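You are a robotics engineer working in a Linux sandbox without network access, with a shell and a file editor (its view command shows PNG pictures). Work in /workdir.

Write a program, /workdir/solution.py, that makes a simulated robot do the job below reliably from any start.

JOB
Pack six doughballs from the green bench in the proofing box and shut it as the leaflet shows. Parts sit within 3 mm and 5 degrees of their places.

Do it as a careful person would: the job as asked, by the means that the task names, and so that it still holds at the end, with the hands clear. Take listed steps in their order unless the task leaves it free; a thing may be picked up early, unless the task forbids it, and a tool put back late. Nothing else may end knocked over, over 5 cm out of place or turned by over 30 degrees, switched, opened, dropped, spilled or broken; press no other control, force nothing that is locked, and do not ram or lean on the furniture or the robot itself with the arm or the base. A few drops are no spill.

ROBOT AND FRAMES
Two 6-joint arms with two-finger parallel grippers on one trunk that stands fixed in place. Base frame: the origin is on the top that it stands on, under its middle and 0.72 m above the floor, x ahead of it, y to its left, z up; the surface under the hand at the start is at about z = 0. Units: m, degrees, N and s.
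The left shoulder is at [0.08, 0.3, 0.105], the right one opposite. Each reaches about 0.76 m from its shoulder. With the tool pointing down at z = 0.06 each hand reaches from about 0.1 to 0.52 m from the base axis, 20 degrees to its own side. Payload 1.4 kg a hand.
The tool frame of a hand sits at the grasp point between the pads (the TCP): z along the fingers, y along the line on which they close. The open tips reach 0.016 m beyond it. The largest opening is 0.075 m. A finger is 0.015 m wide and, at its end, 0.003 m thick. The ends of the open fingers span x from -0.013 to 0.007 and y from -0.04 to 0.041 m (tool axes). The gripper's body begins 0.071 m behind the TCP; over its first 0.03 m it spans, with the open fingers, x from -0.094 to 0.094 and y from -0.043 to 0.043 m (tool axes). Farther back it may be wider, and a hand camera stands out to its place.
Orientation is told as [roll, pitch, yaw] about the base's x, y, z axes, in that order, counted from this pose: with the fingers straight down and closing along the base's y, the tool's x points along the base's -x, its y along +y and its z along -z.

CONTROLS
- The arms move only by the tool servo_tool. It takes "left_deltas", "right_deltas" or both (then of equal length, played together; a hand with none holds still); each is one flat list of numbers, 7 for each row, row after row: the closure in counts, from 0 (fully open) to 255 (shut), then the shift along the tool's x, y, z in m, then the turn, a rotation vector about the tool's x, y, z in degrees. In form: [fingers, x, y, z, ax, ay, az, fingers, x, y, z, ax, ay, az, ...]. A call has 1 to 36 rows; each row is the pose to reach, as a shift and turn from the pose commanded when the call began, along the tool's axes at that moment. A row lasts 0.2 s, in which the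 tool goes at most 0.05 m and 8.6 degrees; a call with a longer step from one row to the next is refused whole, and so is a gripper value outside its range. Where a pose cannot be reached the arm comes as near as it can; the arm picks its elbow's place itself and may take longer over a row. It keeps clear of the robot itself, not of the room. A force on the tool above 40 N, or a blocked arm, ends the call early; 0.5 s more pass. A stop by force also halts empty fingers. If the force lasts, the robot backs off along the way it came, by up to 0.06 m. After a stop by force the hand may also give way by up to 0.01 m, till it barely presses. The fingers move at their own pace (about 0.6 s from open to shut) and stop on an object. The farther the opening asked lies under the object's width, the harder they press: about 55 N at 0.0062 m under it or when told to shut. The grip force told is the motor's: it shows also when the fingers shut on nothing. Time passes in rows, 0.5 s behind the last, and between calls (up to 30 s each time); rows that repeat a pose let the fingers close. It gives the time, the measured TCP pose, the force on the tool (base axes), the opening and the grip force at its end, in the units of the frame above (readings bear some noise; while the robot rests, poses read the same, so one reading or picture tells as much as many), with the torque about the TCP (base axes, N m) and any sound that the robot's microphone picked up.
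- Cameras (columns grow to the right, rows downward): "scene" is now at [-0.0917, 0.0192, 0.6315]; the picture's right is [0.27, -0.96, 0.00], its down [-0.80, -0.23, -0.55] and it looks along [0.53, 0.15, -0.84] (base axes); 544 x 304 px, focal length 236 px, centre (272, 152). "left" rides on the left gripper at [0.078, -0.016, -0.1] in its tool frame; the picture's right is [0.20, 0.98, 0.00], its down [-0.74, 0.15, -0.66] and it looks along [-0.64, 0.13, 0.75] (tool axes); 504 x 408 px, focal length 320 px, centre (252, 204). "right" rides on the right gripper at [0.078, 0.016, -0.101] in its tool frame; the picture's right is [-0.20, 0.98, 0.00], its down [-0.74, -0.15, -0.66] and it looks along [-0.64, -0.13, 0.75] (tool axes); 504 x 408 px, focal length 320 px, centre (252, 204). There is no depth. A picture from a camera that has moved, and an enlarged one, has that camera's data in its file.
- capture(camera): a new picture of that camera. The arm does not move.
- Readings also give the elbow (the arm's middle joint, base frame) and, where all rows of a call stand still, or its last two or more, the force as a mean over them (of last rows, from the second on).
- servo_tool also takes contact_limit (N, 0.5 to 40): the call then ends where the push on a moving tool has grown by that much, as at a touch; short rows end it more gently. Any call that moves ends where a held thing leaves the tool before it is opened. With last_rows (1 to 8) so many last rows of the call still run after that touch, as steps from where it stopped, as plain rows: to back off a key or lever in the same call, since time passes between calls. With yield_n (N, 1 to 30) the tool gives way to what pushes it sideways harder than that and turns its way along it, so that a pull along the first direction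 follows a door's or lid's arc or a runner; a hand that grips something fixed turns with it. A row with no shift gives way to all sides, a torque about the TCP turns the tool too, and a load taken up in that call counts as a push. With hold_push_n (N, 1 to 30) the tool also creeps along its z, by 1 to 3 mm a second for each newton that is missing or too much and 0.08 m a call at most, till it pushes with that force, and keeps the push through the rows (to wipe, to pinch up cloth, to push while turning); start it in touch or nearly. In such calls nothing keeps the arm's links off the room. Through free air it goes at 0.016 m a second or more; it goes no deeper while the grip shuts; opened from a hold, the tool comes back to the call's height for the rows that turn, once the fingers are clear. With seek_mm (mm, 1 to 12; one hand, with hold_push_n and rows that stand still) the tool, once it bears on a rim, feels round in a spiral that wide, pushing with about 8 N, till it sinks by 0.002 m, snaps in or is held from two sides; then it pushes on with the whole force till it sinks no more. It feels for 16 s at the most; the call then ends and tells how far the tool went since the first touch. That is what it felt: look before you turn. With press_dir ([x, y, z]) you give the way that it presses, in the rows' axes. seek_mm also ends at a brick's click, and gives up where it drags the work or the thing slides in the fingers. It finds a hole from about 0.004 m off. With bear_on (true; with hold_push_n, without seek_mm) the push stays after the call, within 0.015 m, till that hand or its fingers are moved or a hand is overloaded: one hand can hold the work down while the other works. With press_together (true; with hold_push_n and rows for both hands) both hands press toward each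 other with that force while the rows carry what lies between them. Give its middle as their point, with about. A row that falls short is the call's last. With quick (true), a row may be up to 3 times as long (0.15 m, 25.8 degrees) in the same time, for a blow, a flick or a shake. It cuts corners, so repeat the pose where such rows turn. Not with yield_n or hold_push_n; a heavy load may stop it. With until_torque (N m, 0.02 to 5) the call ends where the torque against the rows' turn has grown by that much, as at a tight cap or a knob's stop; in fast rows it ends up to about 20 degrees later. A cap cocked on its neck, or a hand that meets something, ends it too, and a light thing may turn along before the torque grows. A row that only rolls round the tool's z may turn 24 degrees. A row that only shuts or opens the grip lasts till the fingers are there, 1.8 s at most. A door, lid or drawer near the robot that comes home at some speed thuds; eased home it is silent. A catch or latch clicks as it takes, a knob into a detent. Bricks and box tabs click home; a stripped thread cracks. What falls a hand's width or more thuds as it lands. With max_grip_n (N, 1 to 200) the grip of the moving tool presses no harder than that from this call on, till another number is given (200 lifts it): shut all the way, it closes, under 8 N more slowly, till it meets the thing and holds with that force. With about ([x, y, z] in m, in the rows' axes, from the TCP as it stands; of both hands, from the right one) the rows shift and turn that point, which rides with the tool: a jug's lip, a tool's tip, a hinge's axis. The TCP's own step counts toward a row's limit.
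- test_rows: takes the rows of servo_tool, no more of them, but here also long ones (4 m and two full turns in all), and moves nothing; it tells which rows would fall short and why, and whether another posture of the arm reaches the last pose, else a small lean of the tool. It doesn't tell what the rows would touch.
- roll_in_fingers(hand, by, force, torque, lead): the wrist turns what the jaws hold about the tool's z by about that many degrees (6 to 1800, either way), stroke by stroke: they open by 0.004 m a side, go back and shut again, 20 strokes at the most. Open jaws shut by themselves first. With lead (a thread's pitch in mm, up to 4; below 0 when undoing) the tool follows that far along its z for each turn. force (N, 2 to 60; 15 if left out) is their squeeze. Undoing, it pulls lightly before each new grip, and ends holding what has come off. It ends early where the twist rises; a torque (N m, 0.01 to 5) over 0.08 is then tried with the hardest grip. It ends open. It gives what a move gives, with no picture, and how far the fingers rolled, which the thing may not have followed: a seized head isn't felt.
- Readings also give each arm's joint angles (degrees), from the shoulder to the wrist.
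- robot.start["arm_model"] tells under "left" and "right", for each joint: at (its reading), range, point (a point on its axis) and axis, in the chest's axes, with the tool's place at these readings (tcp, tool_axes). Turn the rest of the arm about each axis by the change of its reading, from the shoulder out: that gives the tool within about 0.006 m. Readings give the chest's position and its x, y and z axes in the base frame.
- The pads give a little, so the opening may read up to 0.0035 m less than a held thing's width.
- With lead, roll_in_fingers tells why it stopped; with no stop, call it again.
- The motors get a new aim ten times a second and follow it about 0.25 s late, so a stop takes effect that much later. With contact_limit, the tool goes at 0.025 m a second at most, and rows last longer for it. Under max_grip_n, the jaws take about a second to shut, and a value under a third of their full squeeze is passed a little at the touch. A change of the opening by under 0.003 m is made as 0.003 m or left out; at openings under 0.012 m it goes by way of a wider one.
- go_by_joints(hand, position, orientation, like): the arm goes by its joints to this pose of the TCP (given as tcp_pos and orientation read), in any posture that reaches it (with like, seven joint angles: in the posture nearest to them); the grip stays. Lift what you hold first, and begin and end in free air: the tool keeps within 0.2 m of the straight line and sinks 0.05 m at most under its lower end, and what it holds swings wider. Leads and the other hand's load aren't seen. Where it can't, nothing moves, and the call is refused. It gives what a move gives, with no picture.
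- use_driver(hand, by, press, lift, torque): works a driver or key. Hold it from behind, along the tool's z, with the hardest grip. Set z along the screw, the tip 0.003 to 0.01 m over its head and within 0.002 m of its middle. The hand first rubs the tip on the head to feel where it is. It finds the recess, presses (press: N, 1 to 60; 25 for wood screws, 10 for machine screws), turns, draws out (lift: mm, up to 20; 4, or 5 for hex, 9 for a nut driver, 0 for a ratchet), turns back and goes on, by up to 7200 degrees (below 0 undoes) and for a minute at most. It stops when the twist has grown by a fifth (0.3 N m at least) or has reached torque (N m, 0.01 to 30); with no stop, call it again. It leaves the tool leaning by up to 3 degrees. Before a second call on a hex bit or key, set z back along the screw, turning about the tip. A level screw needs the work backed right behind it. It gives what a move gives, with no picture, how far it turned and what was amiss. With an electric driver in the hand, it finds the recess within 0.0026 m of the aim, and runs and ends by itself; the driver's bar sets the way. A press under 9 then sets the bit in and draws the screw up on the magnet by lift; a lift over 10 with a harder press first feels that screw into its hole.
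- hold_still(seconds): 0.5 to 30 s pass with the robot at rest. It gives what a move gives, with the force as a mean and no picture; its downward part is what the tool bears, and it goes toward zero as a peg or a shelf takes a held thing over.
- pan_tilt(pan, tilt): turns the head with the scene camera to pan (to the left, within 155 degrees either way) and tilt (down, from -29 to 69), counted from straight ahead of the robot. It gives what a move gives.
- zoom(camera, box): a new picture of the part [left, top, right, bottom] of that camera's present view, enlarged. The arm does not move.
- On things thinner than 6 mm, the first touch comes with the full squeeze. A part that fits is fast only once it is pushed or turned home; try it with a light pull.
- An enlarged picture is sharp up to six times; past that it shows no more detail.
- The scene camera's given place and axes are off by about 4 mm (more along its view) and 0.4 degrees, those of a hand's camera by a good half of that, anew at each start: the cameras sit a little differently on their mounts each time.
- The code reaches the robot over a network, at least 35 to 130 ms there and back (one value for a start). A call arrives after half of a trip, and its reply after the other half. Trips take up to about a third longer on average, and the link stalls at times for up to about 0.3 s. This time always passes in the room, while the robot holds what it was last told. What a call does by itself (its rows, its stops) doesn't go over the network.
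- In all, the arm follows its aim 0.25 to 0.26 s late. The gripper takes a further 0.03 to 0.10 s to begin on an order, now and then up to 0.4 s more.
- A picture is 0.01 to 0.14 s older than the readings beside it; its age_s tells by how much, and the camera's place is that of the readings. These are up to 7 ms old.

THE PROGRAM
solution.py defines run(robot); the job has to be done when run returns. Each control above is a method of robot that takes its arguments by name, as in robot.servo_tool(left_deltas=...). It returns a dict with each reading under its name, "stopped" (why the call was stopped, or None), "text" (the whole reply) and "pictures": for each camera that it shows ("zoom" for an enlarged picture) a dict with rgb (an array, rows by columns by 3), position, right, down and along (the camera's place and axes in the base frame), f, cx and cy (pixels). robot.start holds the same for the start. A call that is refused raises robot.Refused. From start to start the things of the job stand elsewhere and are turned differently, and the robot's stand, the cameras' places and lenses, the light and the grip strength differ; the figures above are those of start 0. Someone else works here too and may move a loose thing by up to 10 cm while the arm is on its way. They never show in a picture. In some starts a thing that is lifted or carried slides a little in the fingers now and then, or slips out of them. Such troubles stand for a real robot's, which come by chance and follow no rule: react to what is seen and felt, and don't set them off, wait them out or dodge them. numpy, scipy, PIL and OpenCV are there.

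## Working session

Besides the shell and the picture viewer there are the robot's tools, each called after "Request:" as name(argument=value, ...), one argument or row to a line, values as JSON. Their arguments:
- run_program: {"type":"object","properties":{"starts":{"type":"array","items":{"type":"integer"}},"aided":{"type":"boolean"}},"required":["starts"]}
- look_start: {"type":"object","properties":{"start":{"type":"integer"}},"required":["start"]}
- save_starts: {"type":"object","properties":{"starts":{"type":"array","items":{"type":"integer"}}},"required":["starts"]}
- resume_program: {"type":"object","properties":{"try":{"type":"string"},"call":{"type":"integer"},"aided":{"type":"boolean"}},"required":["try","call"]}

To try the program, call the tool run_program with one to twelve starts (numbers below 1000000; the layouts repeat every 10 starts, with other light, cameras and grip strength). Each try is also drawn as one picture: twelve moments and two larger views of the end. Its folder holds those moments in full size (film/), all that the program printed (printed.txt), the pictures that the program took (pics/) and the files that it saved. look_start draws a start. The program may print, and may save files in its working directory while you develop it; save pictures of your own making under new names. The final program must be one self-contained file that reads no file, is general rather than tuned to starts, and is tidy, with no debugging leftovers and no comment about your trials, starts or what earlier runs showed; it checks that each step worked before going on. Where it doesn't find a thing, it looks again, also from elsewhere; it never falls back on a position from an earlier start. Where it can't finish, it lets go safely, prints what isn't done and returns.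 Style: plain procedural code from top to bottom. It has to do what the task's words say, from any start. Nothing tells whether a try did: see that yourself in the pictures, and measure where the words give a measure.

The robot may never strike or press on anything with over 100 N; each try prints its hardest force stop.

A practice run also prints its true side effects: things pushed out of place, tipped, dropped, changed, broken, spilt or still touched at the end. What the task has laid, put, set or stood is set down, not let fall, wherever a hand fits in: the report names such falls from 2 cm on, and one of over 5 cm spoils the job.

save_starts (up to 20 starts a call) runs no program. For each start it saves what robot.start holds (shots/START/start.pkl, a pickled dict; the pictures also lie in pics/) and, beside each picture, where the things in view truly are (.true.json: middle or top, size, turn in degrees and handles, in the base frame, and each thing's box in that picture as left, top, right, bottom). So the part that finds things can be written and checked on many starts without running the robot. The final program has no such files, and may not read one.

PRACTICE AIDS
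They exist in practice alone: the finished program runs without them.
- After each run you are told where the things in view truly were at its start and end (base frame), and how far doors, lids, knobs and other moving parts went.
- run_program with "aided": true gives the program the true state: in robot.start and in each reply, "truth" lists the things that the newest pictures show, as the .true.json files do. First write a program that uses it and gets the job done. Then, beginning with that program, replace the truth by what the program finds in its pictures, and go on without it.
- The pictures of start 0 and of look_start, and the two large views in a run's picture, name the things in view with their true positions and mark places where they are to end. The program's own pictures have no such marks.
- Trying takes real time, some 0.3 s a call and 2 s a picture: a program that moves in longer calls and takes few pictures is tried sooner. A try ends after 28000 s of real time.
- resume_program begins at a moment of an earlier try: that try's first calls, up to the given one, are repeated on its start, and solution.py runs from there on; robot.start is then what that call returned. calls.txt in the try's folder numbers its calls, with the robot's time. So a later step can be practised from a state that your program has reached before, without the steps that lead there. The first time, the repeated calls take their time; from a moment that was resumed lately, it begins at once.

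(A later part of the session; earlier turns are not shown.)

```bash
cd /workdir; cat src/a_core.py
```

```text
"""Pack six doughballs into the proofing box, then fit its lid, two pegs and the vent bung.

Poses are 4 x 4 matrices in the base frame. One Kalman filter holds the errors of the cameras and
of the arms' readings, and the poses of box and lid. It is fed by fitting the edges of known
shapes to the pictures.
"""
import cv2
import numpy as np
from scipy.spatial.transform import Rotation

# Sizes of the parts (m). The x of box and lid runs through their tabs, the y along the long side.
HALF_X, HALF_Y, RIM, WALL, FLOOR = 0.115, 0.15, 0.09, 0.003, 0.004
TAB_X, TAB_Y, HOLE_X = 0.149, 0.03, 0.133
LID_THICK, LIP, HANDLE = 0.004, 0.009, np.array([0.04, 0.009, 0.025])
VENT, VENT_RADIUS = np.array([0.0, -0.085, 0.004]), 0.009
BALLS, BALL_Z = 6, 0.028
BALL, SQUEEZED = np.array([0.042, 0.0325, 0.030]), np.array([0.044, 0.029, 0.031])  # half axes
PLACES = np.array([(x, y) for x in (0.048, -0.052) for y in (-0.08, 0, 0.08)])  # on the box's floor
BLOCK_TOP = 0.026
# Head radius, head height, shank radius, shank length. The origin lies under the head.
PLUGS = {"peg": (0.0115, 0.018, 0.005, 0.017), "bung": (0.014, 0.014, 0.0087, 0.009)}

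# The gripper: its widest opening and a finger's outline as the hand camera sees it.
OPEN = 0.075
CRUISE = 0.145  # the height at which a hand passes over the box
DOUGH_OPENING, DOUGH_FORCE = 0.051, 4.5  # dough creeps, so the opening is limited too
FINGER = np.array([[0.0059, 0.0212, -0.0444], [0.006, 0.0072, -0.0112], [0.0059, 0.0025, 0.0159],
                   [0.005, 0.0, 0.016], [-0.0061, 0.0, 0.0151], [-0.0295, 0.0005, -0.0111]])
HANDS = ("left", "right")
PAN, TILT = 12, 55  # the head looks at the middle of the bench
JOINTS = [0, 1, 3, 4, 5, 6]
WEIGHTS = np.array([1, 1, 1, 0.2, 0.2, 0.2])  # weighs a turn against a shift

# Colour mixes that are high inside a thing and low beside it.
BLUE, BLUISH, WHITE = (0, 0, 1), (-0.5, -1, 1.5), (0.4, 0.2, 0.4)
NOT_RED, NOT_GREEN, CREAM, REDDISH = (-1, 0, 0), (0, -1, 0), (3.2, -2.5, -0.5), (1, -0.5, -0.5)

# Where each unknown sits in the filter's state. Camera errors and poses take six numbers; an arm
# takes six joint offsets, a shift and the sag of three joints.
SLOT = {"scene": slice(0, 6), "left": slice(6, 12), "right": slice(12, 18), "box": slice(18, 24),
        "lid": slice(24, 30), "left arm": slice(30, 42), "right arm": slice(42, 54)}
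ARM_DOUBT = np.diag(np.r_[np.radians([1, 1.5, 2, 2.5, 2, 2]), [0.004] * 3, np.radians([1, 2, 2])] ** 2)

S = {}  # the robot, its latest readings and all that has been found out so far


class Trouble(Exception):
    """A step did not go as planned."""


# ---------------------------------------------------------------- geometry

def frame(position=(0, 0, 0), turn=(0, 0, 0)):
    """A pose from a position and a rotation vector in radians."""
    pose = np.eye(4)
    pose[:3, :3] = cv2.Rodrigues(np.array(turn, float))[0]
    pose[:3, 3] = position
    return pose


def turn_of(pose):
    return Rotation.from_matrix(pose[:3, :3]).as_rotvec()


def level(position, yaw):
    return frame(position, (0, 0, np.radians(yaw)))


def yaw_of(pose):
    return np.degrees(np.arctan2(pose[1, 0], pose[0, 0]))


def tilt_of(pose):
    return np.degrees(np.arccos(np.clip(pose[2, 2], -1, 1)))


def inverse(pose):
    return np.linalg.inv(pose)


def carry(pose, points):
    return np.asarray(points, float) @ pose[:3, :3].T + pose[:3, 3]


def shifted(pose, shift):
    return frame(shift) @ pose


def raised(pose, height):
    return shifted(pose, (0, 0, height))


def nudged(pose, step):
    """The pose after a shift and a turn about its own origin, both in base axes."""
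    moved = frame(turn=step[3:]) @ pose
    moved[:3, 3] = pose[:3, 3] + step[:3]
    return moved


def step_between(start, end):
    return np.r_[end[:3, 3] - start[:3, 3], turn_of(end @ inverse(start))]


def distance(start, end):
    return np.linalg.norm(end[:3, 3] - start[:3, 3])


def hand_pose(position, yaw=0.0, lean=0.0, roll=0.0):
    """Fingers down, leaning ahead by lean and to the left by roll, then turned by yaw."""
    pose = frame(position)
    pose[:3, :3] = Rotation.from_euler("xyz", [roll, -lean, yaw], degrees=True).as_matrix()
    return pose @ np.diag([-1.0, 1.0, -1.0, 1.0])


def spread(shift, degrees):
    """Covariance of a pose from its standard deviations along and about x, y and z."""
    return np.diag(np.r_[np.ones(3) * shift, np.radians(np.ones(3) * degrees)] ** 2)


# ---------------------------------------------------------------- the arms

def load_arm(start, hand):
    model, chest = start["arm_model"][hand], np.array(start["chest position"])
    axes = np.array(model["axis"])[JOINTS]
    tool = frame(np.array(model["tcp"]) + chest)
    tool[:3, :3] = Rotation.from_matrix(np.array(model["tool_axes"]).T).as_matrix()
    limits = np.array(model["range"])[JOINTS] + [3, -3]
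    limits[2, 0] = 35  # short of the stretched elbow
    S[hand] = dict(home=np.array(model["at"])[JOINTS], limits=limits, tool=tool, opening=OPEN,
                   points=np.array(model["point"])[JOINTS] + chest,
                   axes=axes / np.linalg.norm(axes, axis=1)[:, None])
    arm = S[hand]
    arm["home levers"] = levers(tool, arm["points"], arm["axes"])
    arm["home swing"] = np.cross(arm["axes"], tool[:3, 3] - arm["points"]).T


def chain(hand, angles):
    """The tool's pose at these joint angles, and a point and the direction of each axis."""
    arm, pose, points, axes = S[hand], np.eye(4), [], []
    for point, axis, angle in zip(arm["points"], arm["axes"], np.radians(angles - arm["home"])):
        points.append(pose[:3, :3] @ point + pose[:3, 3])
        axes.append(pose[:3, :3] @ axis)
        joint = frame(turn=axis * angle)
        joint[:3, 3] = point - joint[:3, :3] @ point
        pose = pose @ joint
    return pose @ arm["tool"], np.array(points), np.array(axes)


def levers(tool, points, axes):
    """The lever of the hand's weight about shoulder, elbow and wrist."""
    arms = tool[:3, 3] - 0.17 * tool[:3, 2] - points[1:4]
    return axes[1:4, 1] * arms[:, 0] - axes[1:4, 0] * arms[:, 1]


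def true_chain(hand, angles, state=None):
    """Like chain, but with the joint offsets and the sag that the readings don't show."""
    arm = S[hand]
    errors = (S["state"] if state is None else state)[SLOT[hand + " arm"]]
    offsets = errors[:6].copy()
    offsets[1:4] += errors[9:] * (levers(*chain(hand, angles)) - arm["home levers"])
    tool, points, axes = chain(hand, angles + np.degrees(offsets))
    shift = errors[6:9] - arm["home swing"] @ errors[:6]
    return shifted(tool, shift), points + shift, axes


def solve(hand, pose, guess=None, model=true_chain, limited=True):
    """Joint angles that bring the tool to this pose, or None where it is out of reach."""
    arm = S[hand]
    if guess is None:
        ahead = pose[:3, 3] - 0.1 * pose[:3, 2] - arm["points"][0]
        bearing = np.degrees(np.arctan2(ahead[1], ahead[0]))
        guess = np.array([bearing * arm["axes"][0, 2], 15, 90, 60, 90, 0])
    angles = np.array(guess, float)
    for _ in range(20):
        tool, points, axes = model(hand, angles)
        miss = step_between(tool, pose) * WEIGHTS
        if np.linalg.norm(miss) < 2e-5:
            inside = (angles >= arm["limits"][:, 0]) & (angles <= arm["limits"][:, 1])
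            return angles if inside.all() or not limited else None
        slope = np.vstack([np.cross(axes, tool[:3, 3] - points).T, axes.T]) * WEIGHTS[:, None]
        step = np.degrees(slope.T @ np.linalg.solve(slope @ slope.T + 1e-5 * np.eye(6), miss))
        angles += step * min(1.0, 30 / np.abs(step).max())
    return None


def within_reach(hand, pose, most=45):
    """The pose, with the fingers leaning away from the shoulder as little as the arm needs."""
    ahead = pose[:3, 3] - S[hand]["points"][0]
    axis = np.array([ahead[1], -ahead[0], 0]) / np.hypot(ahead[0], ahead[1])
    for lean in range(0, most + 1, 5):
        leaning = nudged(pose, np.r_[0, 0, 0, axis * np.radians(lean)])
        if solve(hand, leaning) is not None:
            return leaning
    return None


def take_readings(reply):
    S["reply"] = reply
    for hand in HANDS:
        roll, pitch, yaw = reply[hand + "_orientation"]
        read = hand_pose(reply[hand + "_tcp_pos"], yaw, -pitch, roll)
        rounded = np.array(reply[hand + "_joint angles"])[JOINTS]
        exact = solve(hand, read, rounded, chain, limited=False)
        S[hand].update(angles=rounded if exact is None else exact,
                       width=reply[hand + "_grip_width"])
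    return reply


def tool_of(hand):
    return true_chain(hand, S[hand]["angles"])[0]


# ---------------------------------------------------------------- moving

def as_rows(hand, steps):
    closure = round(255 * (1 - S[hand]["opening"] / OPEN))
    return {hand + "_deltas": [float(x) for step in steps
                               for x in (closure, *step[:3, 3], *np.degrees(turn_of(step)))]}


def servo(hand, steps, **options):
    """Play these poses, told from the tool's present one, with the opening last asked for."""
    try:
        return take_readings(S["robot"].servo_tool(**as_rows(hand, steps), **options))
    except S["robot"].Refused as refusal:
        raise Trouble("a move was refused: %s" % refusal)


def can_come_down(hand, pose):
    """Ask the robot whether the hand can come down to this pose without meeting its body."""
    here = chain(hand, S[hand]["angles"])[0]
    read = chain(hand, solve(hand, pose))[0]
    steps = [inverse(here) @ raised(read, rise) for rise in (0.08, 0.03, -0.005)]
    text = S["robot"].test_rows(**as_rows(hand, steps))["text"]
    return "row 2" not in text and "row 3" not in text


def follow(hand, path, speed):
    """Run along a path of joint angles, easing in and out."""
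    path = np.array(path)
    poses = [chain(hand, angles)[0] for angles in path]
    steps = [step_between(a, b) for a, b in zip(poses, poses[1:])]
    rows = np.cumsum([0] + [max(np.linalg.norm(step[:3]) / (0.2 * speed), 1e-6,
                                np.degrees(np.linalg.norm(step[3:])) / 6.5) for step in steps])
    count = int(np.ceil(1.25 * rows[-1]))
    phase = np.arange(1, count + 1) / count
    marks = rows[-1] * (phase - 0.25 * np.sin(2 * np.pi * phase) / (2 * np.pi))
    poses = [chain(hand, np.array([np.interp(mark, rows, joint) for joint in path.T]))[0]
             for mark in marks]
    origin = chain(hand, path[0])[0]
    for _ in range(8):
        steps = [inverse(origin) @ pose for pose in poses[:36]]
        steps = steps[:next((i for i, step in enumerate(steps)
                             if np.linalg.norm(turn_of(step)) > 2.0), len(steps))]
        stopped = servo(hand, steps)["stopped"]
        if not stopped:
            origin, poses = poses[len(steps) - 1], poses[len(steps):]
            if not poses:
                return
        elif "left the tool" in stopped:
            # Soft things set this off too. Whether it is true is seen after the move.
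            origin = chain(hand, S[hand]["angles"])[0]
            poses = poses[np.argmin([np.linalg.norm(step_between(origin, pose) * WEIGHTS)
                                     for pose in poses[:len(steps)]]):]
        else:
            break
    raise Trouble("the %s hand was stopped: %s" % (hand, stopped))


def straight_path(hand, angles, goal):
    """Joint angles along the straight line from these angles to the goal, or None."""
    start = true_chain(hand, angles)[0]
    step = step_between(start, goal)
    count = int(max(np.linalg.norm(step[:3]) / 0.015, np.linalg.norm(step[3:]) / 0.1)) + 1
    path = []
    for i in range(1, count + 1):
        angles = solve(hand, nudged(start, step * i / count), angles, limited=False)
        if angles is None:
            return None
        path.append(angles)
    slack = np.abs(np.clip(path, *S[hand]["limits"].T) - path).max(0)
    return path if (slack <= [2, 2, 10, 2, 2, 2]).all() else None


def go(hand, *goals, speed=0.2, swing=()):
    """Move through the goals: by the joints to those numbered in swing, else in a straight line."""
    path = [S[hand]["angles"]]
    for i, goal in enumerate(goals):
        if goal is None:
            leg = None
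        elif i in swing:
            end = solve(hand, goal)
            leg = None if end is None else list(np.linspace(path[-1], end, 16)[1:])
        else:
            leg = straight_path(hand, path[-1], goal)
        if leg is None:
            raise Trouble("a place is out of the %s hand's reach" % hand)
        path += leg
    follow(hand, path, speed)


def settle(hand, goal, tolerance=0.0008, speed=0.06, tries=4):
    """Go to the goal and make up for what the soft joints leave over."""
    for _ in range(tries):
        go(hand, goal, speed=speed)
        if distance(tool_of(hand), goal) < tolerance:
            return
    if distance(tool_of(hand), goal) > tolerance + 0.005:
        raise Trouble("the %s hand does not get to where it should" % hand)


def bearing_of(hand, pose):
    x, y, _ = pose[:3, 3] - S[hand]["points"][0]
    return np.degrees(np.arctan2(y, x))


def drawn_in(hand, pose, radius=0.26):
    """The pose, brought to within this radius of the shoulder."""
    ahead = (pose[:3, 3] - S[hand]["points"][0]) * (1, 1, 0)
    return shifted(pose, ahead * min(0, radius / np.linalg.norm(ahead) - 1))


def travel(hand, goal, height=CRUISE, speed=0.2, direct=False):
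    """Go up to this height, over to the goal and down to it. Wide swings are made drawn in."""
    here = tool_of(hand)
    start, end = (raised(pose, max(0, height - pose[2, 3])) for pose in (here, goal))
    before, after = [start] * int(here[2, 3] < height - 0.01), [end]
    if abs(bearing_of(hand, start) - bearing_of(hand, end)) > 30 and not direct:
        before, after = before + [drawn_in(hand, start)], [drawn_in(hand, end), end]
    go(hand, *[within_reach(hand, pose) for pose in before + after + [goal]], speed=speed,
       swing=[len(before)])


def grip(hand, opening, force=200):
    """Open or shut the fingers where they are and tell how wide they then stand."""
    S[hand]["opening"] = float(np.clip(opening, 0, OPEN))
    servo(hand, [np.eye(4)] * 3, max_grip_n=force)
    return S[hand]["width"]


# ---------------------------------------------------------------- keeping clear

def gripper_parts(width):
    """Corner points of the gripper's convex parts, in the tool's frame."""
    parts = []
    for side in (-1, 1):
        tiers = [[(x, side * (width / 2 + y), z) for x in (near, far) for y in (0, thick)]
                 for near, far, thick, z in ((0.006, -0.006, 0.003, 0.016),
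                                             (0.006, -0.03, 0.0072, -0.011),
                                             (0.008, -0.06, 0.023, -0.046),
                                             (0.012, -0.085, 0.026, -0.066))]
        parts += [np.array(a + b) for a, b in zip(tiers, tiers[1:])]
    reach = max(0.045, width / 2 + 0.03)
    parts.append(np.array([(x, y, z) for x in (0.012, -0.094) for y in (-reach, reach)
                           for z in (-0.064, -0.09)]))
    return parts


def camera_block(hand):
    middle = np.array([0.081, -0.016 if hand == "left" else 0.016, -0.104])
    ways = np.array([(x, y, z) for x in (-1, 0, 1) for y in (-1, 0, 1) for z in (-1, 0, 1)
                     if (x, y, z) != (0, 0, 0)], float)
    return middle + 0.021 * ways / np.linalg.norm(ways, axis=1)[:, None]


def gripper_points(hand, width):
    """Points all over the gripper and its camera, in the tool's frame."""
    shares = np.linspace(0, 1, 7)[:, None, None, None]
    points = [(shares * part[:, None] + (1 - shares) * part[None]).reshape(-1, 3)
              for part in gripper_parts(width)]
    return np.unique(np.vstack(points + [camera_block(hand)]).round(4), axis=0)


def block(pose, low, high):
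    """A cuboid to keep clear of."""
    low, high = np.array(low, float), np.array(high, float)
    return "block", pose @ frame((low + high) / 2), (high - low) / 2


def box_solids():
    box, solids = pose_of("box"), []
    for s in (-1, 1):
        solids += [
            block(box @ frame((s * (HALF_X - WALL / 2), 0, 0)), (-0.002, -HALF_Y, 0),
                  (0.002, HALF_Y, RIM)),
            block(box @ frame((0, s * (HALF_Y - WALL / 2), 0)), (-HALF_X, -0.002, 0),
                  (HALF_X, 0.002, RIM)),
            block(box @ frame((s * HOLE_X, 0, RIM)), (-0.017, -TAB_Y, -0.016), (0.017, TAB_Y, 0))]
    return solids


def robot_solids():
    """The arms' feet and the mast of the head."""
    feet = [block(frame(S[hand]["points"][0] * [1, 1, 0]), (-0.055, -0.055, 0),
                  (0.055, 0.055, 0.15)) for hand in HANDS]
    return feet + [block(np.eye(4), (-0.045, -0.045, 0), (0.045, 0.045, 0.6))]


def ball_solids(balls, size):
    return [("ball", ball, size) for ball in balls]


def clearance(points, solids):
    """The least distance from these points to the solids."""
    least = 1.0
    for kind, pose, half in solids:
        local = np.abs(carry(inverse(pose), points))
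        if kind == "ball":
            size = np.linalg.norm(local / half, axis=1) + 1e-9
            gaps = (size - 1) * size / (np.linalg.norm(local / half ** 2, axis=1) + 1e-9)
        else:
            beyond = local - half
            gaps = np.linalg.norm(np.maximum(beyond, 0), axis=1) + np.minimum(beyond.max(1), 0)
        least = min(least, gaps.min())
    return least


def best_option(options, usable):
    """Of (cost, option) pairs, the cheapest option that is usable."""
    for _, option in sorted(options, key=lambda pair: pair[0])[:250]:
        if usable(option):
            return option
    return None
```

```bash
cd /workdir; cat src/b_see.py
```

```text
# ---------------------------------------------------------------- pictures

def start_filter():
    S["state"], S["doubt"] = np.zeros(54), np.zeros((54, 54))
    S["doubt"][SLOT["scene"], SLOT["scene"]] = spread([0.003, 0.003, 0.005], 0.4)
    for hand in HANDS:
        S["state"][SLOT[hand + " arm"]][9:] = np.radians([1, 4, 5])
        S["doubt"][SLOT[hand], SLOT[hand]] = spread(0.0022, 0.25)
        S["doubt"][SLOT[hand + " arm"], SLOT[hand + " arm"]] = ARM_DOUBT


def pose_of(thing, state=None):
    numbers = (S["state"] if state is None else state)[SLOT[thing]]
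    return frame(numbers[:3], numbers[3:])


def suppose(thing, pose, doubt):
    """Forget where the box or the lid was and take it to be about here."""
    slot = SLOT[thing]
    S["state"][slot] = np.r_[pose[:3, 3], turn_of(pose)]
    S["doubt"][slot, :] = S["doubt"][:, slot] = 0
    S["doubt"][slot, slot] = doubt


def hues(rgb):
    """Red and blue against green, as logarithms, and the green itself."""
    rgb = rgb + 4
    return np.log(rgb[..., 0] / rgb[..., 1]), np.log(rgb[..., 2] / rgb[..., 1]), rgb[..., 1]


def balanced(camera, rgb):
    """The picture without the camera's colour cast, which is told from the bench's green."""
    if "gains " + camera not in S:
        red, blue, light = hues(rgb)
        bench = (np.abs(red + 0.25) < 0.14) & (np.abs(blue + 0.12) < 0.14) & (light > 70)
        if bench.mean() < 0.02:
            return rgb
        cast = np.percentile(red[bench], 25) + 0.26, 0, np.median(blue[bench]) + 0.125
        S["gains " + camera] = np.exp(-np.float32(cast))
    return rgb * S["gains " + camera]


def as_shot(camera, picture):
    """A picture with the posture of the arms at its time."""
    told = frame(picture["position"])
    axes = np.array([picture["right"], picture["down"], picture["along"]]).T
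    told[:3, :3] = Rotation.from_matrix(axes).as_matrix()
    if camera in HANDS:
        told = inverse(chain(camera, S[camera]["angles"])[0]) @ told
    rgb = cv2.GaussianBlur(np.asarray(picture["rgb"], np.float32), (0, 0), 0.7)
    shot = dict(camera=camera, told=told, f=picture["f"], centre=(picture["cx"], picture["cy"]),
                rgb=balanced(camera, rgb),
                arms={hand: (S[hand]["angles"], S[hand]["width"]) for hand in HANDS})
    S["last " + camera] = shot
    return shot


def camera_pose(shot, state=None):
    camera = shot["camera"]
    pose = shot["told"] @ pose_of(camera, state)
    return true_chain(camera, shot["arms"][camera][0], state)[0] @ pose if camera in HANDS else pose


def project(shot, points, camera=None):
    local = carry(inverse(camera_pose(shot) if camera is None else camera), points)
    return shot["f"] * local[..., :2] / np.maximum(local[..., 2:], 0.005) + shot["centre"]


def sample(image, pixels, outside=0.0):
    pixels = np.clip(pixels, -9, 9999).astype(np.float32) - 0.5
    return cv2.remap(image, pixels[..., 0], pixels[..., 1], cv2.INTER_LINEAR,
                     borderMode=cv2.BORDER_CONSTANT, borderValue=outside)


def look(camera, at=None, margin=0.02):
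    """Take a picture; with points to look at, an enlarged one that just holds them."""
    if at is not None:
        whole = dict(S["whole " + camera], arms={hand: (S[hand]["angles"], 0) for hand in HANDS})
        size = np.array(whole["rgb"].shape[1::-1])
        pixels = np.clip(project(whole, at), 0, size)
        pad = whole["f"] * margin / np.linalg.norm(np.mean(at, 0) - camera_pose(whole)[:3, 3])
        half = size / 2 * np.clip(((np.ptp(pixels, axis=0) + 2 * pad) / size).max(), 1 / 6, 1)
        middle = np.clip((pixels.min(0) + pixels.max(0)) / 2, half, size - half)
        box = [int(round(x)) for x in (*(middle - half), *(middle + half))]
        if half[0] < 0.45 * size[0]:
            return as_shot(camera, S["robot"].zoom(camera=camera, box=box)["pictures"]["zoom"])
    shot = as_shot(camera, S["robot"].capture(camera=camera)["pictures"][camera])
    S["whole " + camera] = shot
    return shot


def free_view(shot, hidden=(), margin=0.003):
    """1 where the picture shows the bench and what is on it; 0 on the arms and the hidden hulls."""
    mask, camera = np.ones(shot["rgb"].shape[:2], np.uint8), camera_pose(shot)
    hulls = [(hull, margin) for hull in hidden]
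    for hand, (angles, width) in shot["arms"].items():
        if shot["camera"] in ("scene", hand):
            tool, points, _ = true_chain(hand, angles)
            pad = 0.0007 if shot["camera"] == hand else 0.012
            hulls += [(carry(tool, part), pad) for part in gripper_parts(width)]
        if shot["camera"] == "scene":
            hulls += [(points[i:i + 2], 0.05) for i in range(3)]
            hulls.append((np.vstack([points[3], carry(tool, [(-0.044, 0, -0.09)])]), 0.048))
            stalk = np.vstack([camera_block(hand), (-0.02, 0, -0.13)])
            hulls.append((carry(tool, stalk), 0.006))
    for points, pad in hulls:
        depth = np.maximum(carry(inverse(camera), points)[:, 2], 0.03).mean()
        outline = np.clip(project(shot, points, camera) - 0.5, -3000, 3000).round().astype(np.int32)
        outline = cv2.convexHull(outline)
        cv2.fillConvexPoly(mask, outline, 0)
        cv2.polylines(mask, [outline], True, 0, int(2 * pad * shot["f"] / depth) + 2)
    return mask.astype(np.float32)


def colours(shot):
    """Masks of the colours that matter. Dough is told from flour by degrees."""
    red, blue, light = hues(shot["rgb"])
    return dict(
        blue=(blue - red > 0.19) & (blue > 0.07),
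        white=(np.abs(red) < 0.08) & (np.abs(blue) < 0.09) & (light > 130),
        dough=np.clip((red + 0.04) / 0.06, 0, 1) * (red < 0.2) * (light > 100)
        * (blue < -0.035) * (blue > -0.36),
        peg=(red > 0.27) & (red < 0.68) & (blue < -0.45) & (light > 70),
        bung=(red > 0.62) & (blue > -0.25) & (shot["rgb"][..., 0] > 80))


def plan_view(shot, mask, height, free, cell, tipped=np.eye(4)):
    """A mask laid on a plane: 1 where it is set, -1 where not, 0 where it can't be seen."""
    grid = np.stack(np.meshgrid(np.arange(-0.05, 0.7, cell), np.arange(-0.6, 0.85, cell), [height],
                                indexing="ij"), -1)[:, :, 0]
    pixels = project(shot, carry(tipped, grid))
    return sample((2 * mask.astype(np.float32) - 1) * free, pixels), grid


def peaks(score, least, radius, most):
    """Cells of the highest scores that lie at least radius cells apart."""
    score, found = score.copy(), []
    while len(found) < most and score.max() > least:
        row, column = np.unravel_index(score.argmax(), score.shape)
        found.append((row, column))
        cv2.circle(score, (int(column), int(row)), int(radius), -9.0, -1)
    return found


def spots(shot, colour, height, radius, free, least=0.4):
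    """Places at this height where a patch of the colour, about this wide, shows."""
    view, grid = plan_view(shot, colours(shot)[colour], height, free, radius / 5)
    rings = np.hypot(*np.mgrid[-10:11, -10:11])
    disc, around = (rings <= 4.5).astype(np.float32), (rings >= 8) & (rings <= 10)
    score = cv2.filter2D(view, -1, disc / disc.sum())
    score = np.where(score > least, score - 0.5 * cv2.filter2D(
        view, -1, np.float32(around / around.sum())), -1).astype(np.float32)
    return [grid[cell] for cell in peaks(score, 0.5, 9, 14)]


def rectangles(view, grid, cell):
    """Likely level poses of a shape the size of the box in a plan view."""
    reach = int(0.215 / cell)
    x, y = np.mgrid[-reach:reach + 1, -reach:reach + 1] * cell
    yaws, scores = np.arange(-88, 90, 4), []
    for yaw in np.radians(yaws):
        beyond = np.maximum(np.abs(x * np.cos(yaw) + y * np.sin(yaw)) - HALF_X,
                            np.abs(y * np.cos(yaw) - x * np.sin(yaw)) - HALF_Y)
        inside, border = beyond < 0, (beyond > 0) & (beyond < 0.025)
        edge = inside & (beyond > -0.025)
        kernel = inside / inside.sum() + edge / edge.sum() - border / border.sum()
        scores.append(cv2.filter2D(view, -1, np.float32(kernel), borderType=cv2.BORDER_CONSTANT))
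    scores = np.array(scores)
    return [level(grid[at], yaws[scores[:, at[0], at[1]].argmax()])
            for at in peaks(scores.max(0), 0.9, 0.05 / cell, 3)]


# ---------------------------------------------------------------- shapes as edges
# An edge point is 12 numbers: its place, the way along the edge, the way out, and a colour mix.

def line(start, end, out, mix, gap=0.004):
    start, end = np.array(start, float), np.array(end, float)
    length = np.linalg.norm(end - start)
    shares = np.linspace(0.1, 0.9, 6) if length < 6 * gap else \
        np.linspace(0.003 / length, 1 - 0.003 / length, int(length / gap))
    rest = np.r_[(end - start) / length, out, mix]
    return np.hstack([start + shares[:, None] * (end - start), np.tile(rest, (len(shares), 1))])


def circle(radius, height, count=32):
    angles = np.arange(count) * 2 * np.pi / count
    return np.stack([radius * np.cos(angles), radius * np.sin(angles), np.full(count, height)], 1)


def hole(middle, radius, eye, mix, whole=False):
    """A hole's rim; unless whole, only its near half, behind which it is dark."""
    ways = circle(1, 0)
    edges = np.hstack([middle + radius * ways, np.cross((0, 0, 1), ways), -ways,
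                       np.tile(mix, (len(ways), 1))])
    return edges if whole else edges[ways @ (eye - middle) > 0]


def seen_from(eye, points):
    """The points on the picture plane of a camera at the eye that looks at the origin."""
    along = -eye / np.linalg.norm(eye)
    across = np.linalg.svd(along[None])[2][1:]
    return np.float32(1000 * (points - eye) @ across.T / ((points - eye) @ along)[:, None])


def silhouette(points, eye, mix, count, beside=None):
    """The outline of a convex body, without what overlaps the convex body beside it."""
    flat = seen_from(eye, points)
    order = cv2.convexHull(flat, returnPoints=False).ravel()
    order = np.r_[order, order[0]]
    run = np.r_[0, np.cumsum(np.linalg.norm(np.diff(flat[order], axis=0), axis=1))]
    marks = (np.arange(count) + 0.5) * run[-1] / count
    places = np.stack([np.interp(marks, run, axis) for axis in points[order].T], 1)
    ways = np.diff(points[order], axis=0)[np.searchsorted(run, marks) - 1]
    edges = np.hstack([places, ways / np.linalg.norm(ways, axis=1)[:, None],
                       places - points.mean(0), np.tile(mix, (count, 1))])
    if beside is None:
        return edges
    other = cv2.convexHull(seen_from(eye, beside))
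    return edges[[cv2.pointPolygonTest(other, (float(u), float(v)), True) < -3
                  for u, v in seen_from(eye, places)]]


def top_outline(height, mix):
    """The outline that box and lid share: a rectangle with two tabs."""
    edges = []
    for s in (-1, 1):
        edges += [line((-HALF_X, s * HALF_Y, height), (HALF_X, s * HALF_Y, height), (0, s, 0), mix),
                  line((s * TAB_X, -TAB_Y, height), (s * TAB_X, TAB_Y, height), (s, 0, 0), mix,
                       0.002)]
        for k in (-1, 1):
            corner = (s * HALF_X, k * TAB_Y, height)
            edges += [line(corner, (s * HALF_X, k * HALF_Y, height), (s, 0, 0), mix),
                      line(corner, (s * TAB_X, k * TAB_Y, height), (0, k, 0), mix, 0.002)]
    return edges


def rounded(half_x, half_y, radius, heights):
    """Points on a cuboid with round upright edges."""
    ring = circle(radius, 0, 16) + 1e-9
    ring += np.sign(ring) * (half_x - radius, half_y - radius, 0)
    return np.vstack([ring + (0, 0, height) for height in heights])


def box_edges(eye):
    edges, x, y = top_outline(RIM, BLUE), HALF_X - WALL, HALF_Y - WALL
    for s in (-1, 1):
        edges += [line((-x, s * y, RIM), (x, s * y, RIM), (0, -s, 0), BLUE),
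                  line((s * x, -y, RIM), (s * x, y, RIM), (-s, 0, 0), BLUE),
                  hole(np.array([s * HOLE_X, 0, RIM]), 0.0052, eye, BLUE, whole=True)]
    walls = silhouette(rounded(HALF_X, HALF_Y, 0.003, (0.0015, RIM)), eye, BLUISH, 300)
    return np.vstack(edges + [walls[walls[:, 2] < RIM - 0.003]])


def lid_edges(eye):
    x, y, z = HANDLE
    handle = np.vstack([rounded(x, y, 0.002, (0, z - 0.002)), rounded(x - 0.002, y - 0.002, 0, [z])])
    handle = silhouette(handle, eye, NOT_RED, 60)
    edges = top_outline(0, WHITE) + [handle[handle[:, 2] > 0.002], hole(VENT, VENT_RADIUS, eye, WHITE)]
    return np.vstack(edges + [hole(np.array([s * HOLE_X, 0, 0]), 0.006, eye, WHITE) for s in (-1, 1)])


def ball_points():
    return SQUEEZED * np.vstack([circle(np.cos(a), np.sin(a), 16) for a in np.linspace(-1.5, 1.5, 13)])


def ball_shape(size):
    """The outline of an ellipsoid, which is that of the unit sphere, stretched."""
    def ball_edges(eye):
        scaled = eye / size
        span = scaled @ scaled
        across = np.linalg.svd(scaled[None])[2][1:]
        ways = circle(1, 0, 60)[:, :2]
        places = size * (scaled / span + np.sqrt(1 - 1 / span) * ways @ across)
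        return np.hstack([places, 30 * size * ((ways[:, ::-1] * (-1, 1)) @ across), places,
                          np.tile(CREAM, (len(ways), 1))])
    return ball_edges


def plug_bodies(kind):
    radius, height, shank, length = PLUGS[kind]
    return (np.vstack([circle(radius, 0), circle(radius, height - 0.0015),
                       circle(radius - 0.0015, height)]),
            np.vstack([circle(shank, 0), circle(shank, 0.0015 - length),
                       circle(shank - 0.001, -length)]))


def plug_edges(kind, with_shank):
    """The edges of a peg or the bung, as a function of the eye."""
    head, shank = plug_bodies(kind)

    def edges(eye):
        if not with_shank:
            return silhouette(head, eye, REDDISH, 70)
        return np.vstack([silhouette(head, eye, REDDISH, 70, shank),
                          silhouette(shank, eye, REDDISH, 60, head)])
    return edges


def finger_edges(width):
    edges = []
    for s in (-1, 1):
        corners = FINGER * (1, s, 1) + (0, s * width / 2, 0)
        outs = [(0, s, 0), (0, s, 0), (0, 0, 1), (0, -s, 0), (0, -s, 0)]
        edges += [line(a, b, out, NOT_GREEN, 0.0025)
                  for a, b, out in zip(corners, corners[1:], outs)]
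    return np.vstack(edges)


# ---------------------------------------------------------------- fitting shapes to pictures

def find_edges(shot, camera, pose, edges, free, reach):
    """For each edge point in free view, the place nearby where the picture has its edge."""
    pixels = project(shot, carry(pose, edges[:, :3]), camera)
    along, out = (project(shot, carry(pose, edges[:, :3] + 1e-4 * edges[:, i:i + 3]), camera) - pixels
                  for i in (3, 6))
    along /= np.linalg.norm(along, axis=1)[:, None] + 1e-12
    normal = along[:, ::-1] * (1, -1)
    normal *= np.sign((normal * out).sum(1))[:, None]
    offsets = np.arange(-reach - 2, reach + 2.1, 0.5)
    lines = pixels[:, None] + offsets[:, None] * normal[:, None]
    profile = sum(sample(shot["rgb"], lines + k * along[:, None]) for k in (-1.5, 0, 1.5)) / 3
    profile = (profile * edges[:, None, 9:]).sum(2)
    clear = sum(sample(free, lines + k * along[:, None]) for k in (-1.5, 1.5)) > 1.99
    fall = (profile[:, :-4] - profile[:, 4:]) / 2 * (clear[:, :-4] & clear[:, 4:])
    offsets, rows = offsets[2:-2], np.arange(len(edges))
    best = (fall * np.exp(-0.5 * (offsets / reach) ** 2))[:, 1:-1].argmax(1) + 1
    before, peak, after = (fall[rows, best + k] for k in (-1, 0, 1))
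    between = np.clip(0.5 * (before - after) / np.minimum(before - 2 * peak + after, -1e-6), -1, 1)
    found = pixels + (offsets[best] + 0.5 * between)[:, None] * normal
    middle = clear.shape[1] // 2
    keep = clear[:, middle - 3:middle + 4].all(1)
    return edges[keep, :3], found[keep], normal[keep], np.clip((peak[keep] - 1) / 4, 0, 1)


def fit(shot, shape, guess, doubt, free, search, slack=1.0):
    """Fit a shape's edges to a picture, looking about search metres round the guess.

    Gives the pose, its step from the guess and its covariance, how many edge points were found
    within slack pixels, and their share of those in view.
    """
    camera, step, prior = camera_pose(shot), np.zeros(6), np.linalg.inv(doubt)
    reach = np.clip(search * shot["f"] / distance(camera, guess), 3, 45)
    result = dict(pose=guess, step=step, doubt=doubt, count=0, share=0.0)
    for reach in np.geomspace(reach, 2.5 * slack, 7).repeat([2, 1, 1, 1, 1, 1, 1]):
        pose = nudged(guess, step)
        edges = shape(carry(inverse(pose), camera[:3, 3]))
        points, found, normal, weight = find_edges(shot, camera, pose, edges, free, np.ceil(reach))
        if len(points) < 10:
            return dict(result, count=0, share=0.0)
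        for scale in np.maximum(reach / np.array([1, 2, 3, 4]), 0.6 * slack):
            pose = nudged(guess, step)
            world = carry(pose, points)
            local = carry(inverse(camera), world)
            miss = ((project(shot, world, camera) - found) * normal).sum(1)
            slope = np.c_[normal, -(normal * local[:, :2]).sum(1) / local[:, 2]]
            slope = (slope * shot["f"] / local[:, 2:]) @ camera[:3, :3].T
            slope = np.c_[slope, np.cross(world - pose[:3, 3], slope)]
            trust = weight / (1 + (miss / scale) ** 2) ** 2 / (1.6 * scale) ** 2
            sureness = slope.T @ (trust[:, None] * slope) + prior
            step = step - np.linalg.solve(sureness, slope.T @ (trust * miss) + prior @ step)
        good = (np.abs(miss) < 1.2 * slack) & (weight > 0.15)
        result = dict(pose=nudged(guess, step), step=step, doubt=np.linalg.inv(sureness),
                      count=int(good.sum()), share=float(good.mean()))
    return result


def measure(shot, pose_in, shape, free, search, share=0.55, count=60):
    """Fit a shape whose pose follows from the filter's state, and let the filter learn from it."""
    state, doubt, camera = S["state"], S["doubt"].copy(), shot["camera"]
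    if camera in HANDS:
        play = np.arange(54)[SLOT[camera + " arm"]][:9]
        doubt[play, play] += np.r_[np.radians([0.1] * 6), [0.0004] * 3] ** 2
    else:
        doubt[SLOT[camera], SLOT[camera]] += spread(0.0002, 0.01)
    eye, guess = camera_pose(shot), pose_in(state)
    slope = np.stack([step_between(guess, eye @ inverse(camera_pose(shot, other)) @ pose_in(other))
                      for other in state + 1e-5 * np.eye(54)], 1) / 1e-5
    expected = slope @ doubt @ slope.T + spread(0.0002, 0.08)
    result = fit(shot, shape, guess, expected, free, search)
    surprise = result["step"] @ np.linalg.solve(expected, result["step"])
    if result["share"] < share or result["count"] < count or surprise > 45:
        return False
    gain = doubt @ slope.T @ np.linalg.inv(expected)
    S["state"] = state + gain @ result["step"]
    S["doubt"] = doubt - gain @ (expected - result["doubt"]) @ gain.T
    return True


def measure_fingers(shot):
    """Learn from the fingers in its picture how a hand camera sits on its mount."""
    hand = shot["camera"]
    angles, width = shot["arms"][hand]
    return measure(shot, lambda state: true_chain(hand, angles, state)[0],
                   lambda eye: finger_edges(width), np.ones(shot["rgb"].shape[:2], np.float32),
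                   0.005, share=0.8, count=50)


def measure_thing(shot, thing, hidden=(), search=0.01, **least):
    return measure(shot, lambda state: pose_of(thing, state),
                   box_edges if thing == "box" else lid_edges, free_view(shot, hidden), search,
                   **least)


def outline_of(thing):
    return carry(pose_of(thing), rounded(TAB_X, HALF_Y, 0.03, (0, RIM if thing == "box" else 0.02)))


def lid_hulls():
    """What the lid hides from view: its plate with the lip, and the two tabs."""
    return [carry(pose_of("lid"), rounded(x, y, 0.001, (0, -depth)))
            for x, y, depth in ((HALF_X, HALF_Y, LID_THICK + LIP), (TAB_X, TAB_Y, LID_THICK))]


def gap_between(one, other):
    """How far apart the corners of two poses of the box or lid lie."""
    corners = rounded(HALF_X, HALF_Y, 0.001, [0])
    return np.linalg.norm(carry(one, corners) - carry(other, corners), axis=1).max()


# ---------------------------------------------------------------- finding things

def box_guesses(shot, free):
    masks = colours(shot)
    free = free * (masks["dough"] < 0.5)
    top, grid = plan_view(shot, masks["blue"], RIM, free, 0.005)
    foot, _ = plan_view(shot, masks["blue"], 0, free, 0.005)
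    return [(raised(pose, -RIM), spread([0.015, 0.015, 0.0002], [0.03, 0.03, 4]))
            for pose in rectangles(np.minimum(top, foot), grid, 0.005)]


def lid_guesses(shot, free):
    """Level poses on the bench and on the box first, then poses that lean on the box."""
    white = colours(shot)["white"]
    for height, rise, tilt in ((LID_THICK + LIP, 0.001, 0.3), (RIM + LIP, 0.005, 2)):
        for pose in rectangles(*plan_view(shot, white, height, free, 0.005), 0.005):
            yield pose, spread([0.015, 0.015, rise], [tilt, tilt, 4])
    for middle in rectangles(*plan_view(shot, white, 0.065, free, 0.005), 0.005)[:1]:
        for axis in circle(np.radians(20), 0, 8):
            tipped, doubt = nudged(middle, np.r_[0, 0, 0, axis]) @ inverse(middle), spread(0.02, 10)
            for pose in rectangles(*plan_view(shot, white, 0.065, free, 0.005, tipped), 0.005)[:2]:
                yield fit(shot, lid_edges, tipped @ pose, doubt, free, 0.03)["pose"], doubt


def search(thing, shot, hidden=()):
    """Look for the box or the lid all over a picture from the head."""
    kept = S["state"].copy(), S["doubt"].copy()
    for guess in (box_guesses if thing == "box" else lid_guesses)(shot, free_view(shot, hidden)):
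        suppose(thing, *guess)
        if measure_thing(shot, thing, hidden, 0.02, share=0.6 if thing == "box" else 0.7):
            return True
    S["state"], S["doubt"] = kept
    return False


def find(thing, hidden=()):
    """Make sure of the place of the box or the lid with the head's camera."""
    known = S["doubt"][SLOT[thing], SLOT[thing]].any()
    if known:
        S["doubt"][SLOT[thing], SLOT[thing]] += spread([0.0007, 0.0007, 0], [0, 0, 0.2])
        if measure_thing(look("scene", outline_of(thing)), thing, hidden, 0.005, share=0.68):
            return
    for pan in (PAN - 30, PAN + 30, PAN):
        found = search(thing, look("scene"), hidden)
        if found or known:
            if measure_thing(look("scene", outline_of(thing)), thing, hidden, 0.007) or found:
                return
        take_readings(S["robot"].pan_tilt(pan=pan, tilt=TILT))
    look("scene")
    raise Trouble("the %s is not to be seen" % thing)


def in_box(pose):
    x, y, _ = carry(inverse(pose_of("box")), pose[:3, 3])
    return abs(x) < HALF_X and abs(y) < HALF_Y


def box_hulls(shot):
    """The walls of the box that stand between the camera and what is in it."""
    box = pose_of("box")
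    eye = carry(inverse(box), camera_pose(shot)[:3, 3])
    hulls = []
    for s in (-1, 1):
        if s * eye[0] > HALF_X:
            hulls.append([(s * HALF_X, y, z) for y in (-HALF_Y, HALF_Y) for z in (0, RIM)])
        if s * eye[1] > HALF_Y:
            hulls.append([(x, s * HALF_Y, z) for x in (-HALF_X, HALF_X) for z in (0, RIM)])
    return [carry(box, hull) for hull in hulls]


def stands_out(shot, ball, size, free):
    """Whether it is cream inside a ball's outline and less red outside, most of the way round."""
    outline = ball_shape(size)(carry(inverse(ball), camera_pose(shot)[:3, 3]))[:, :3]
    rings = project(shot, carry(ball, [0.8 * outline, 1.2 * outline]))
    red, blue, _ = hues(sample(shot["rgb"], rings)[:, (sample(free, rings) > 0.99).all(0)])
    if red.shape[1] < 18:
        return False
    warmth, step = np.percentile(red[0] - blue[0], 20), np.percentile(red[0] - red[1], 35)
    return np.median(red[0]) < 0.15 and step > 0.02 and warmth + 2 * step > 0.125


def fit_ball(shot, place, size, free):
    """The pose of the doughball that lies about here, or None."""
    slack = max(0.8, 0.0017 * shot["f"] / distance(camera_pose(shot), frame(place)))
    fits = [fit(shot, ball_shape(size), level(place, yaw), spread([0.015, 0.015, 0.004], [2, 2, 40]),
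                free, 0.012, slack) for yaw in (0, 45, 90, 135)]
    for result in sorted(fits, key=lambda result: -result["count"]):
        if result["count"] > 20 and result["share"] > 0.5 and \
                distance(result["pose"], frame(place)) < 0.03 and \
                stands_out(shot, result["pose"], size, free):
            return result["pose"]
    return None


def distinct(balls):
    """The balls without those that lie where an earlier one does."""
    kept = []
    for ball in balls:
        if ball is not None and all(distance(ball, other) > 0.048 for other in kept):
            kept.append(ball)
    return kept


def ball_spots(shot, free, packed):
    """Where the colour of dough shows, either in the box or out of it."""
    return [place for place in spots(shot, "dough", BALL_Z + 0.002 + FLOOR * packed, 0.03, free, 0.2)
            if in_box(frame(place)) == packed]


def find_balls(shot, packed=False):
    """The doughballs whose outlines a picture shows, either in the box or out of it."""
    free = free_view(shot, box_hulls(shot) if packed else ())
    return distinct(fit_ball(shot, place, SQUEEZED if packed else BALL, free)
                    for place in ball_spots(shot, free, packed))
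```

```bash
cd /workdir; cat src/b_zhold.py src/z_run.py; cat dev/off.py; ls runs/029_start26 runs/029_start26/pics | tail -30
```

```text
# ---------------------------------------------------------------- holding and letting go

def outlook(hand, bearing):
    """A pose near the shoulder from which the hand's camera looks over the bench."""
    spot = S[hand]["points"][0] + 0.21 * level((0, 0, 0), bearing)[:3, 0]
    return hand_pose((*spot[:2], CRUISE), bearing)


def note_held(hand, thing, cruise, direct=False):
    """Note how a thing sits in the hand, and the way to take it back if need be."""
    S["in hand"] = inverse(tool_of(hand)) @ thing
    S["holder"], S["way back"] = hand, (tool_of(hand), cruise, direct)


def held(hand):
    return tool_of(hand) @ S["in hand"]


def release(hand, rise):
    """Open the fingers a little and lift them clear. The grip's limit stays as it is."""
    S[hand]["opening"] = min(OPEN, S[hand]["width"] + 0.018)
    servo(hand, [np.eye(4)] * 3)
    S.pop("in hand", None)
    go(hand, within_reach(hand, raised(tool_of(hand), rise)), speed=0.1)


def lower_till_touch(hand, depth):
    tool, count = tool_of(hand), int(depth / 0.005) + 1
    servo(hand, [inverse(tool) @ raised(tool, -depth * (i + 1) / count) for i in range(count)],
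          contact_limit=10)


def let_go(hand):
    """Set down what the hand holds where it was taken, and lift the hand."""
    try:
        if "in hand" in S:
            source, cruise, direct = S["way back"]
            if distance(tool_of(hand), source) > 0.01:
                travel(hand, raised(source, 0.025), cruise, 0.1, direct)
                lower_till_touch(hand, 0.025)
    except Trouble:
        lower_till_touch(hand, min(0.17, max(0.005, tool_of(hand)[2, 3] - 0.03)))
    try:
        release(hand, max(0.005, min(0.04, CRUISE - tool_of(hand)[2, 3])))
    except Trouble as trouble:
        print("the hand stays where it is, as", trouble)


def recover(hand, trouble):
    """Get ready for a new try after a mishap, trusting the arm's readings a little less."""
    print("trying again, as", trouble)
    S["doubt"][SLOT[hand + " arm"], SLOT[hand + " arm"]] += 0.05 * ARM_DOUBT
    let_go(hand)
# ---------------------------------------------------------------- the job

def set_up(robot):
    """Load the arms' models and learn how the hand cameras sit."""
    S.clear()
    S.update(robot=robot, loose=[], packed=[], fitted=[])
    for hand in HANDS:
        load_arm(robot.start, hand)
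    start_filter()
    take_readings(robot.pan_tilt(pan=PAN, tilt=TILT))
    for hand in HANDS:
        measure_fingers(look(hand))


def survey_box():
    """Find the box and tie the left arm's readings to it. The arm makes way if it hides the box."""
    for bearing in (45, 90, 0):
        try:
            find("box")
            measure_thing(look("left"), "box", search=0.02)
            travel("left", hand_pose(carry(pose_of("box"), (-0.08, 0, CRUISE + 0.005)), 0, 10))
            find("box")
            if measure_thing(look("left"), "box", search=0.015):
                return
        except Trouble as trouble:
            print("trying again, as", trouble)
        travel("left", outlook("left", bearing))
    raise Trouble("the box's place stays in doubt")


def run(robot):
    set_up(robot)
    steps = [("finding the box", survey_box), ("packing the doughballs", pack_dough),
             ("shutting the lid", fit_lid), ("fitting the pegs", fit_pegs),
             ("fitting the bung", fit_bung)]
    for i, (_, step) in enumerate(steps):
        try:
            step()
        except Exception as trouble:
            if "in hand" in S:
                let_go(S["holder"])
            print("Not done: %s (%s)." % (", ".join(name for name, _ in steps[i:]), trouble))
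            return
    print("Done: six doughballs are in the box; lid, pegs and bung are home.")
import sys,time,json,pickle,glob
exec('\n'.join(open(f).read() for f in sorted(glob.glob('/workdir/src/*.py'))))
np.set_printoptions(precision=4,suppress=True,linewidth=220)
def show(T):
    return 'None' if T is None else '(%.4f %.4f %.4f yaw %.1f tilt %.1f)' % (*T[:3, 3], yaw_of(T), tilt_of(T))
_C={}
def shots(run):
    if run not in _C: _C[run]={s['n']:s for s in pickle.load(open(glob.glob(f'/workdir/runs/{run}*/shots.pkl')[0],'rb'))}
    return _C[run]
def load(run,n):
    s=dict(shots(run)[n]); S.clear(); S.update({k:(v.copy() if hasattr(v,'copy') else v) for k,v in s['S'].items()})
    bl=lambda q:cv2.GaussianBlur(np.asarray(q['raw'],np.float32),(0,0),0.7)
    if 'gains '+s['camera'] not in S: balanced(s['camera'],bl([q for q in shots(run).values() if q['camera']==s['camera']][0]))
    s['rgb']=balanced(s['camera'],bl(s))
    S['whole '+s['camera']]=min([q for q in shots(run).values() if q['camera']==s['camera']],key=lambda q:q['f'])
    return s
def draw(im,shot,shape,pose,col=(0,255,0)):
    cam=camera_pose(shot); e=shape(carry(inverse(pose),cam[:3,3]))
    for p in project(shot,carry(pose,e[:,:3])):
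        cv2.circle(im,tuple(np.clip((p-0.5)*16,-1e5,1e5).astype(int)),12,col,-1,cv2.LINE_AA,4)
def sheet(ims,cols,sc=1,out='/workdir/pics/a.png'):
    ims=[cv2.resize(np.clip(i if i.ndim==3 else np.dstack([i]*3),0,255).astype(np.uint8),None,fx=sc,fy=sc,interpolation=cv2.INTER_AREA) for i in ims]
    h=max(i.shape[0] for i in ims);w=max(i.shape[1] for i in ims);W=np.zeros((h*-(-len(ims)//cols),w*cols,3),np.uint8)
    for k,i in enumerate(ims): W[k//cols*h:k//cols*h+i.shape[0],k%cols*w:k%cols*w+i.shape[1]]=i
    cv2.imwrite(out,W[...,::-1])
290_zoom.json
290_zoom.png
291_scene.json
291_scene.png
292_zoom.json
292_zoom.png
304_zoom.json
304_zoom.png
305_zoom.json
305_zoom.png
306_scene.json
306_scene.png
307_zoom.json
307_zoom.png
319_zoom.json
319_zoom.png
320_zoom.json
320_zoom.png
321_scene.json
321_scene.png
322_zoom.json
322_zoom.png
334_zoom.json
334_zoom.png
335_zoom.json
335_zoom.png
336_scene.json
336_scene.png
337_zoom.json
337_zoom.png
```

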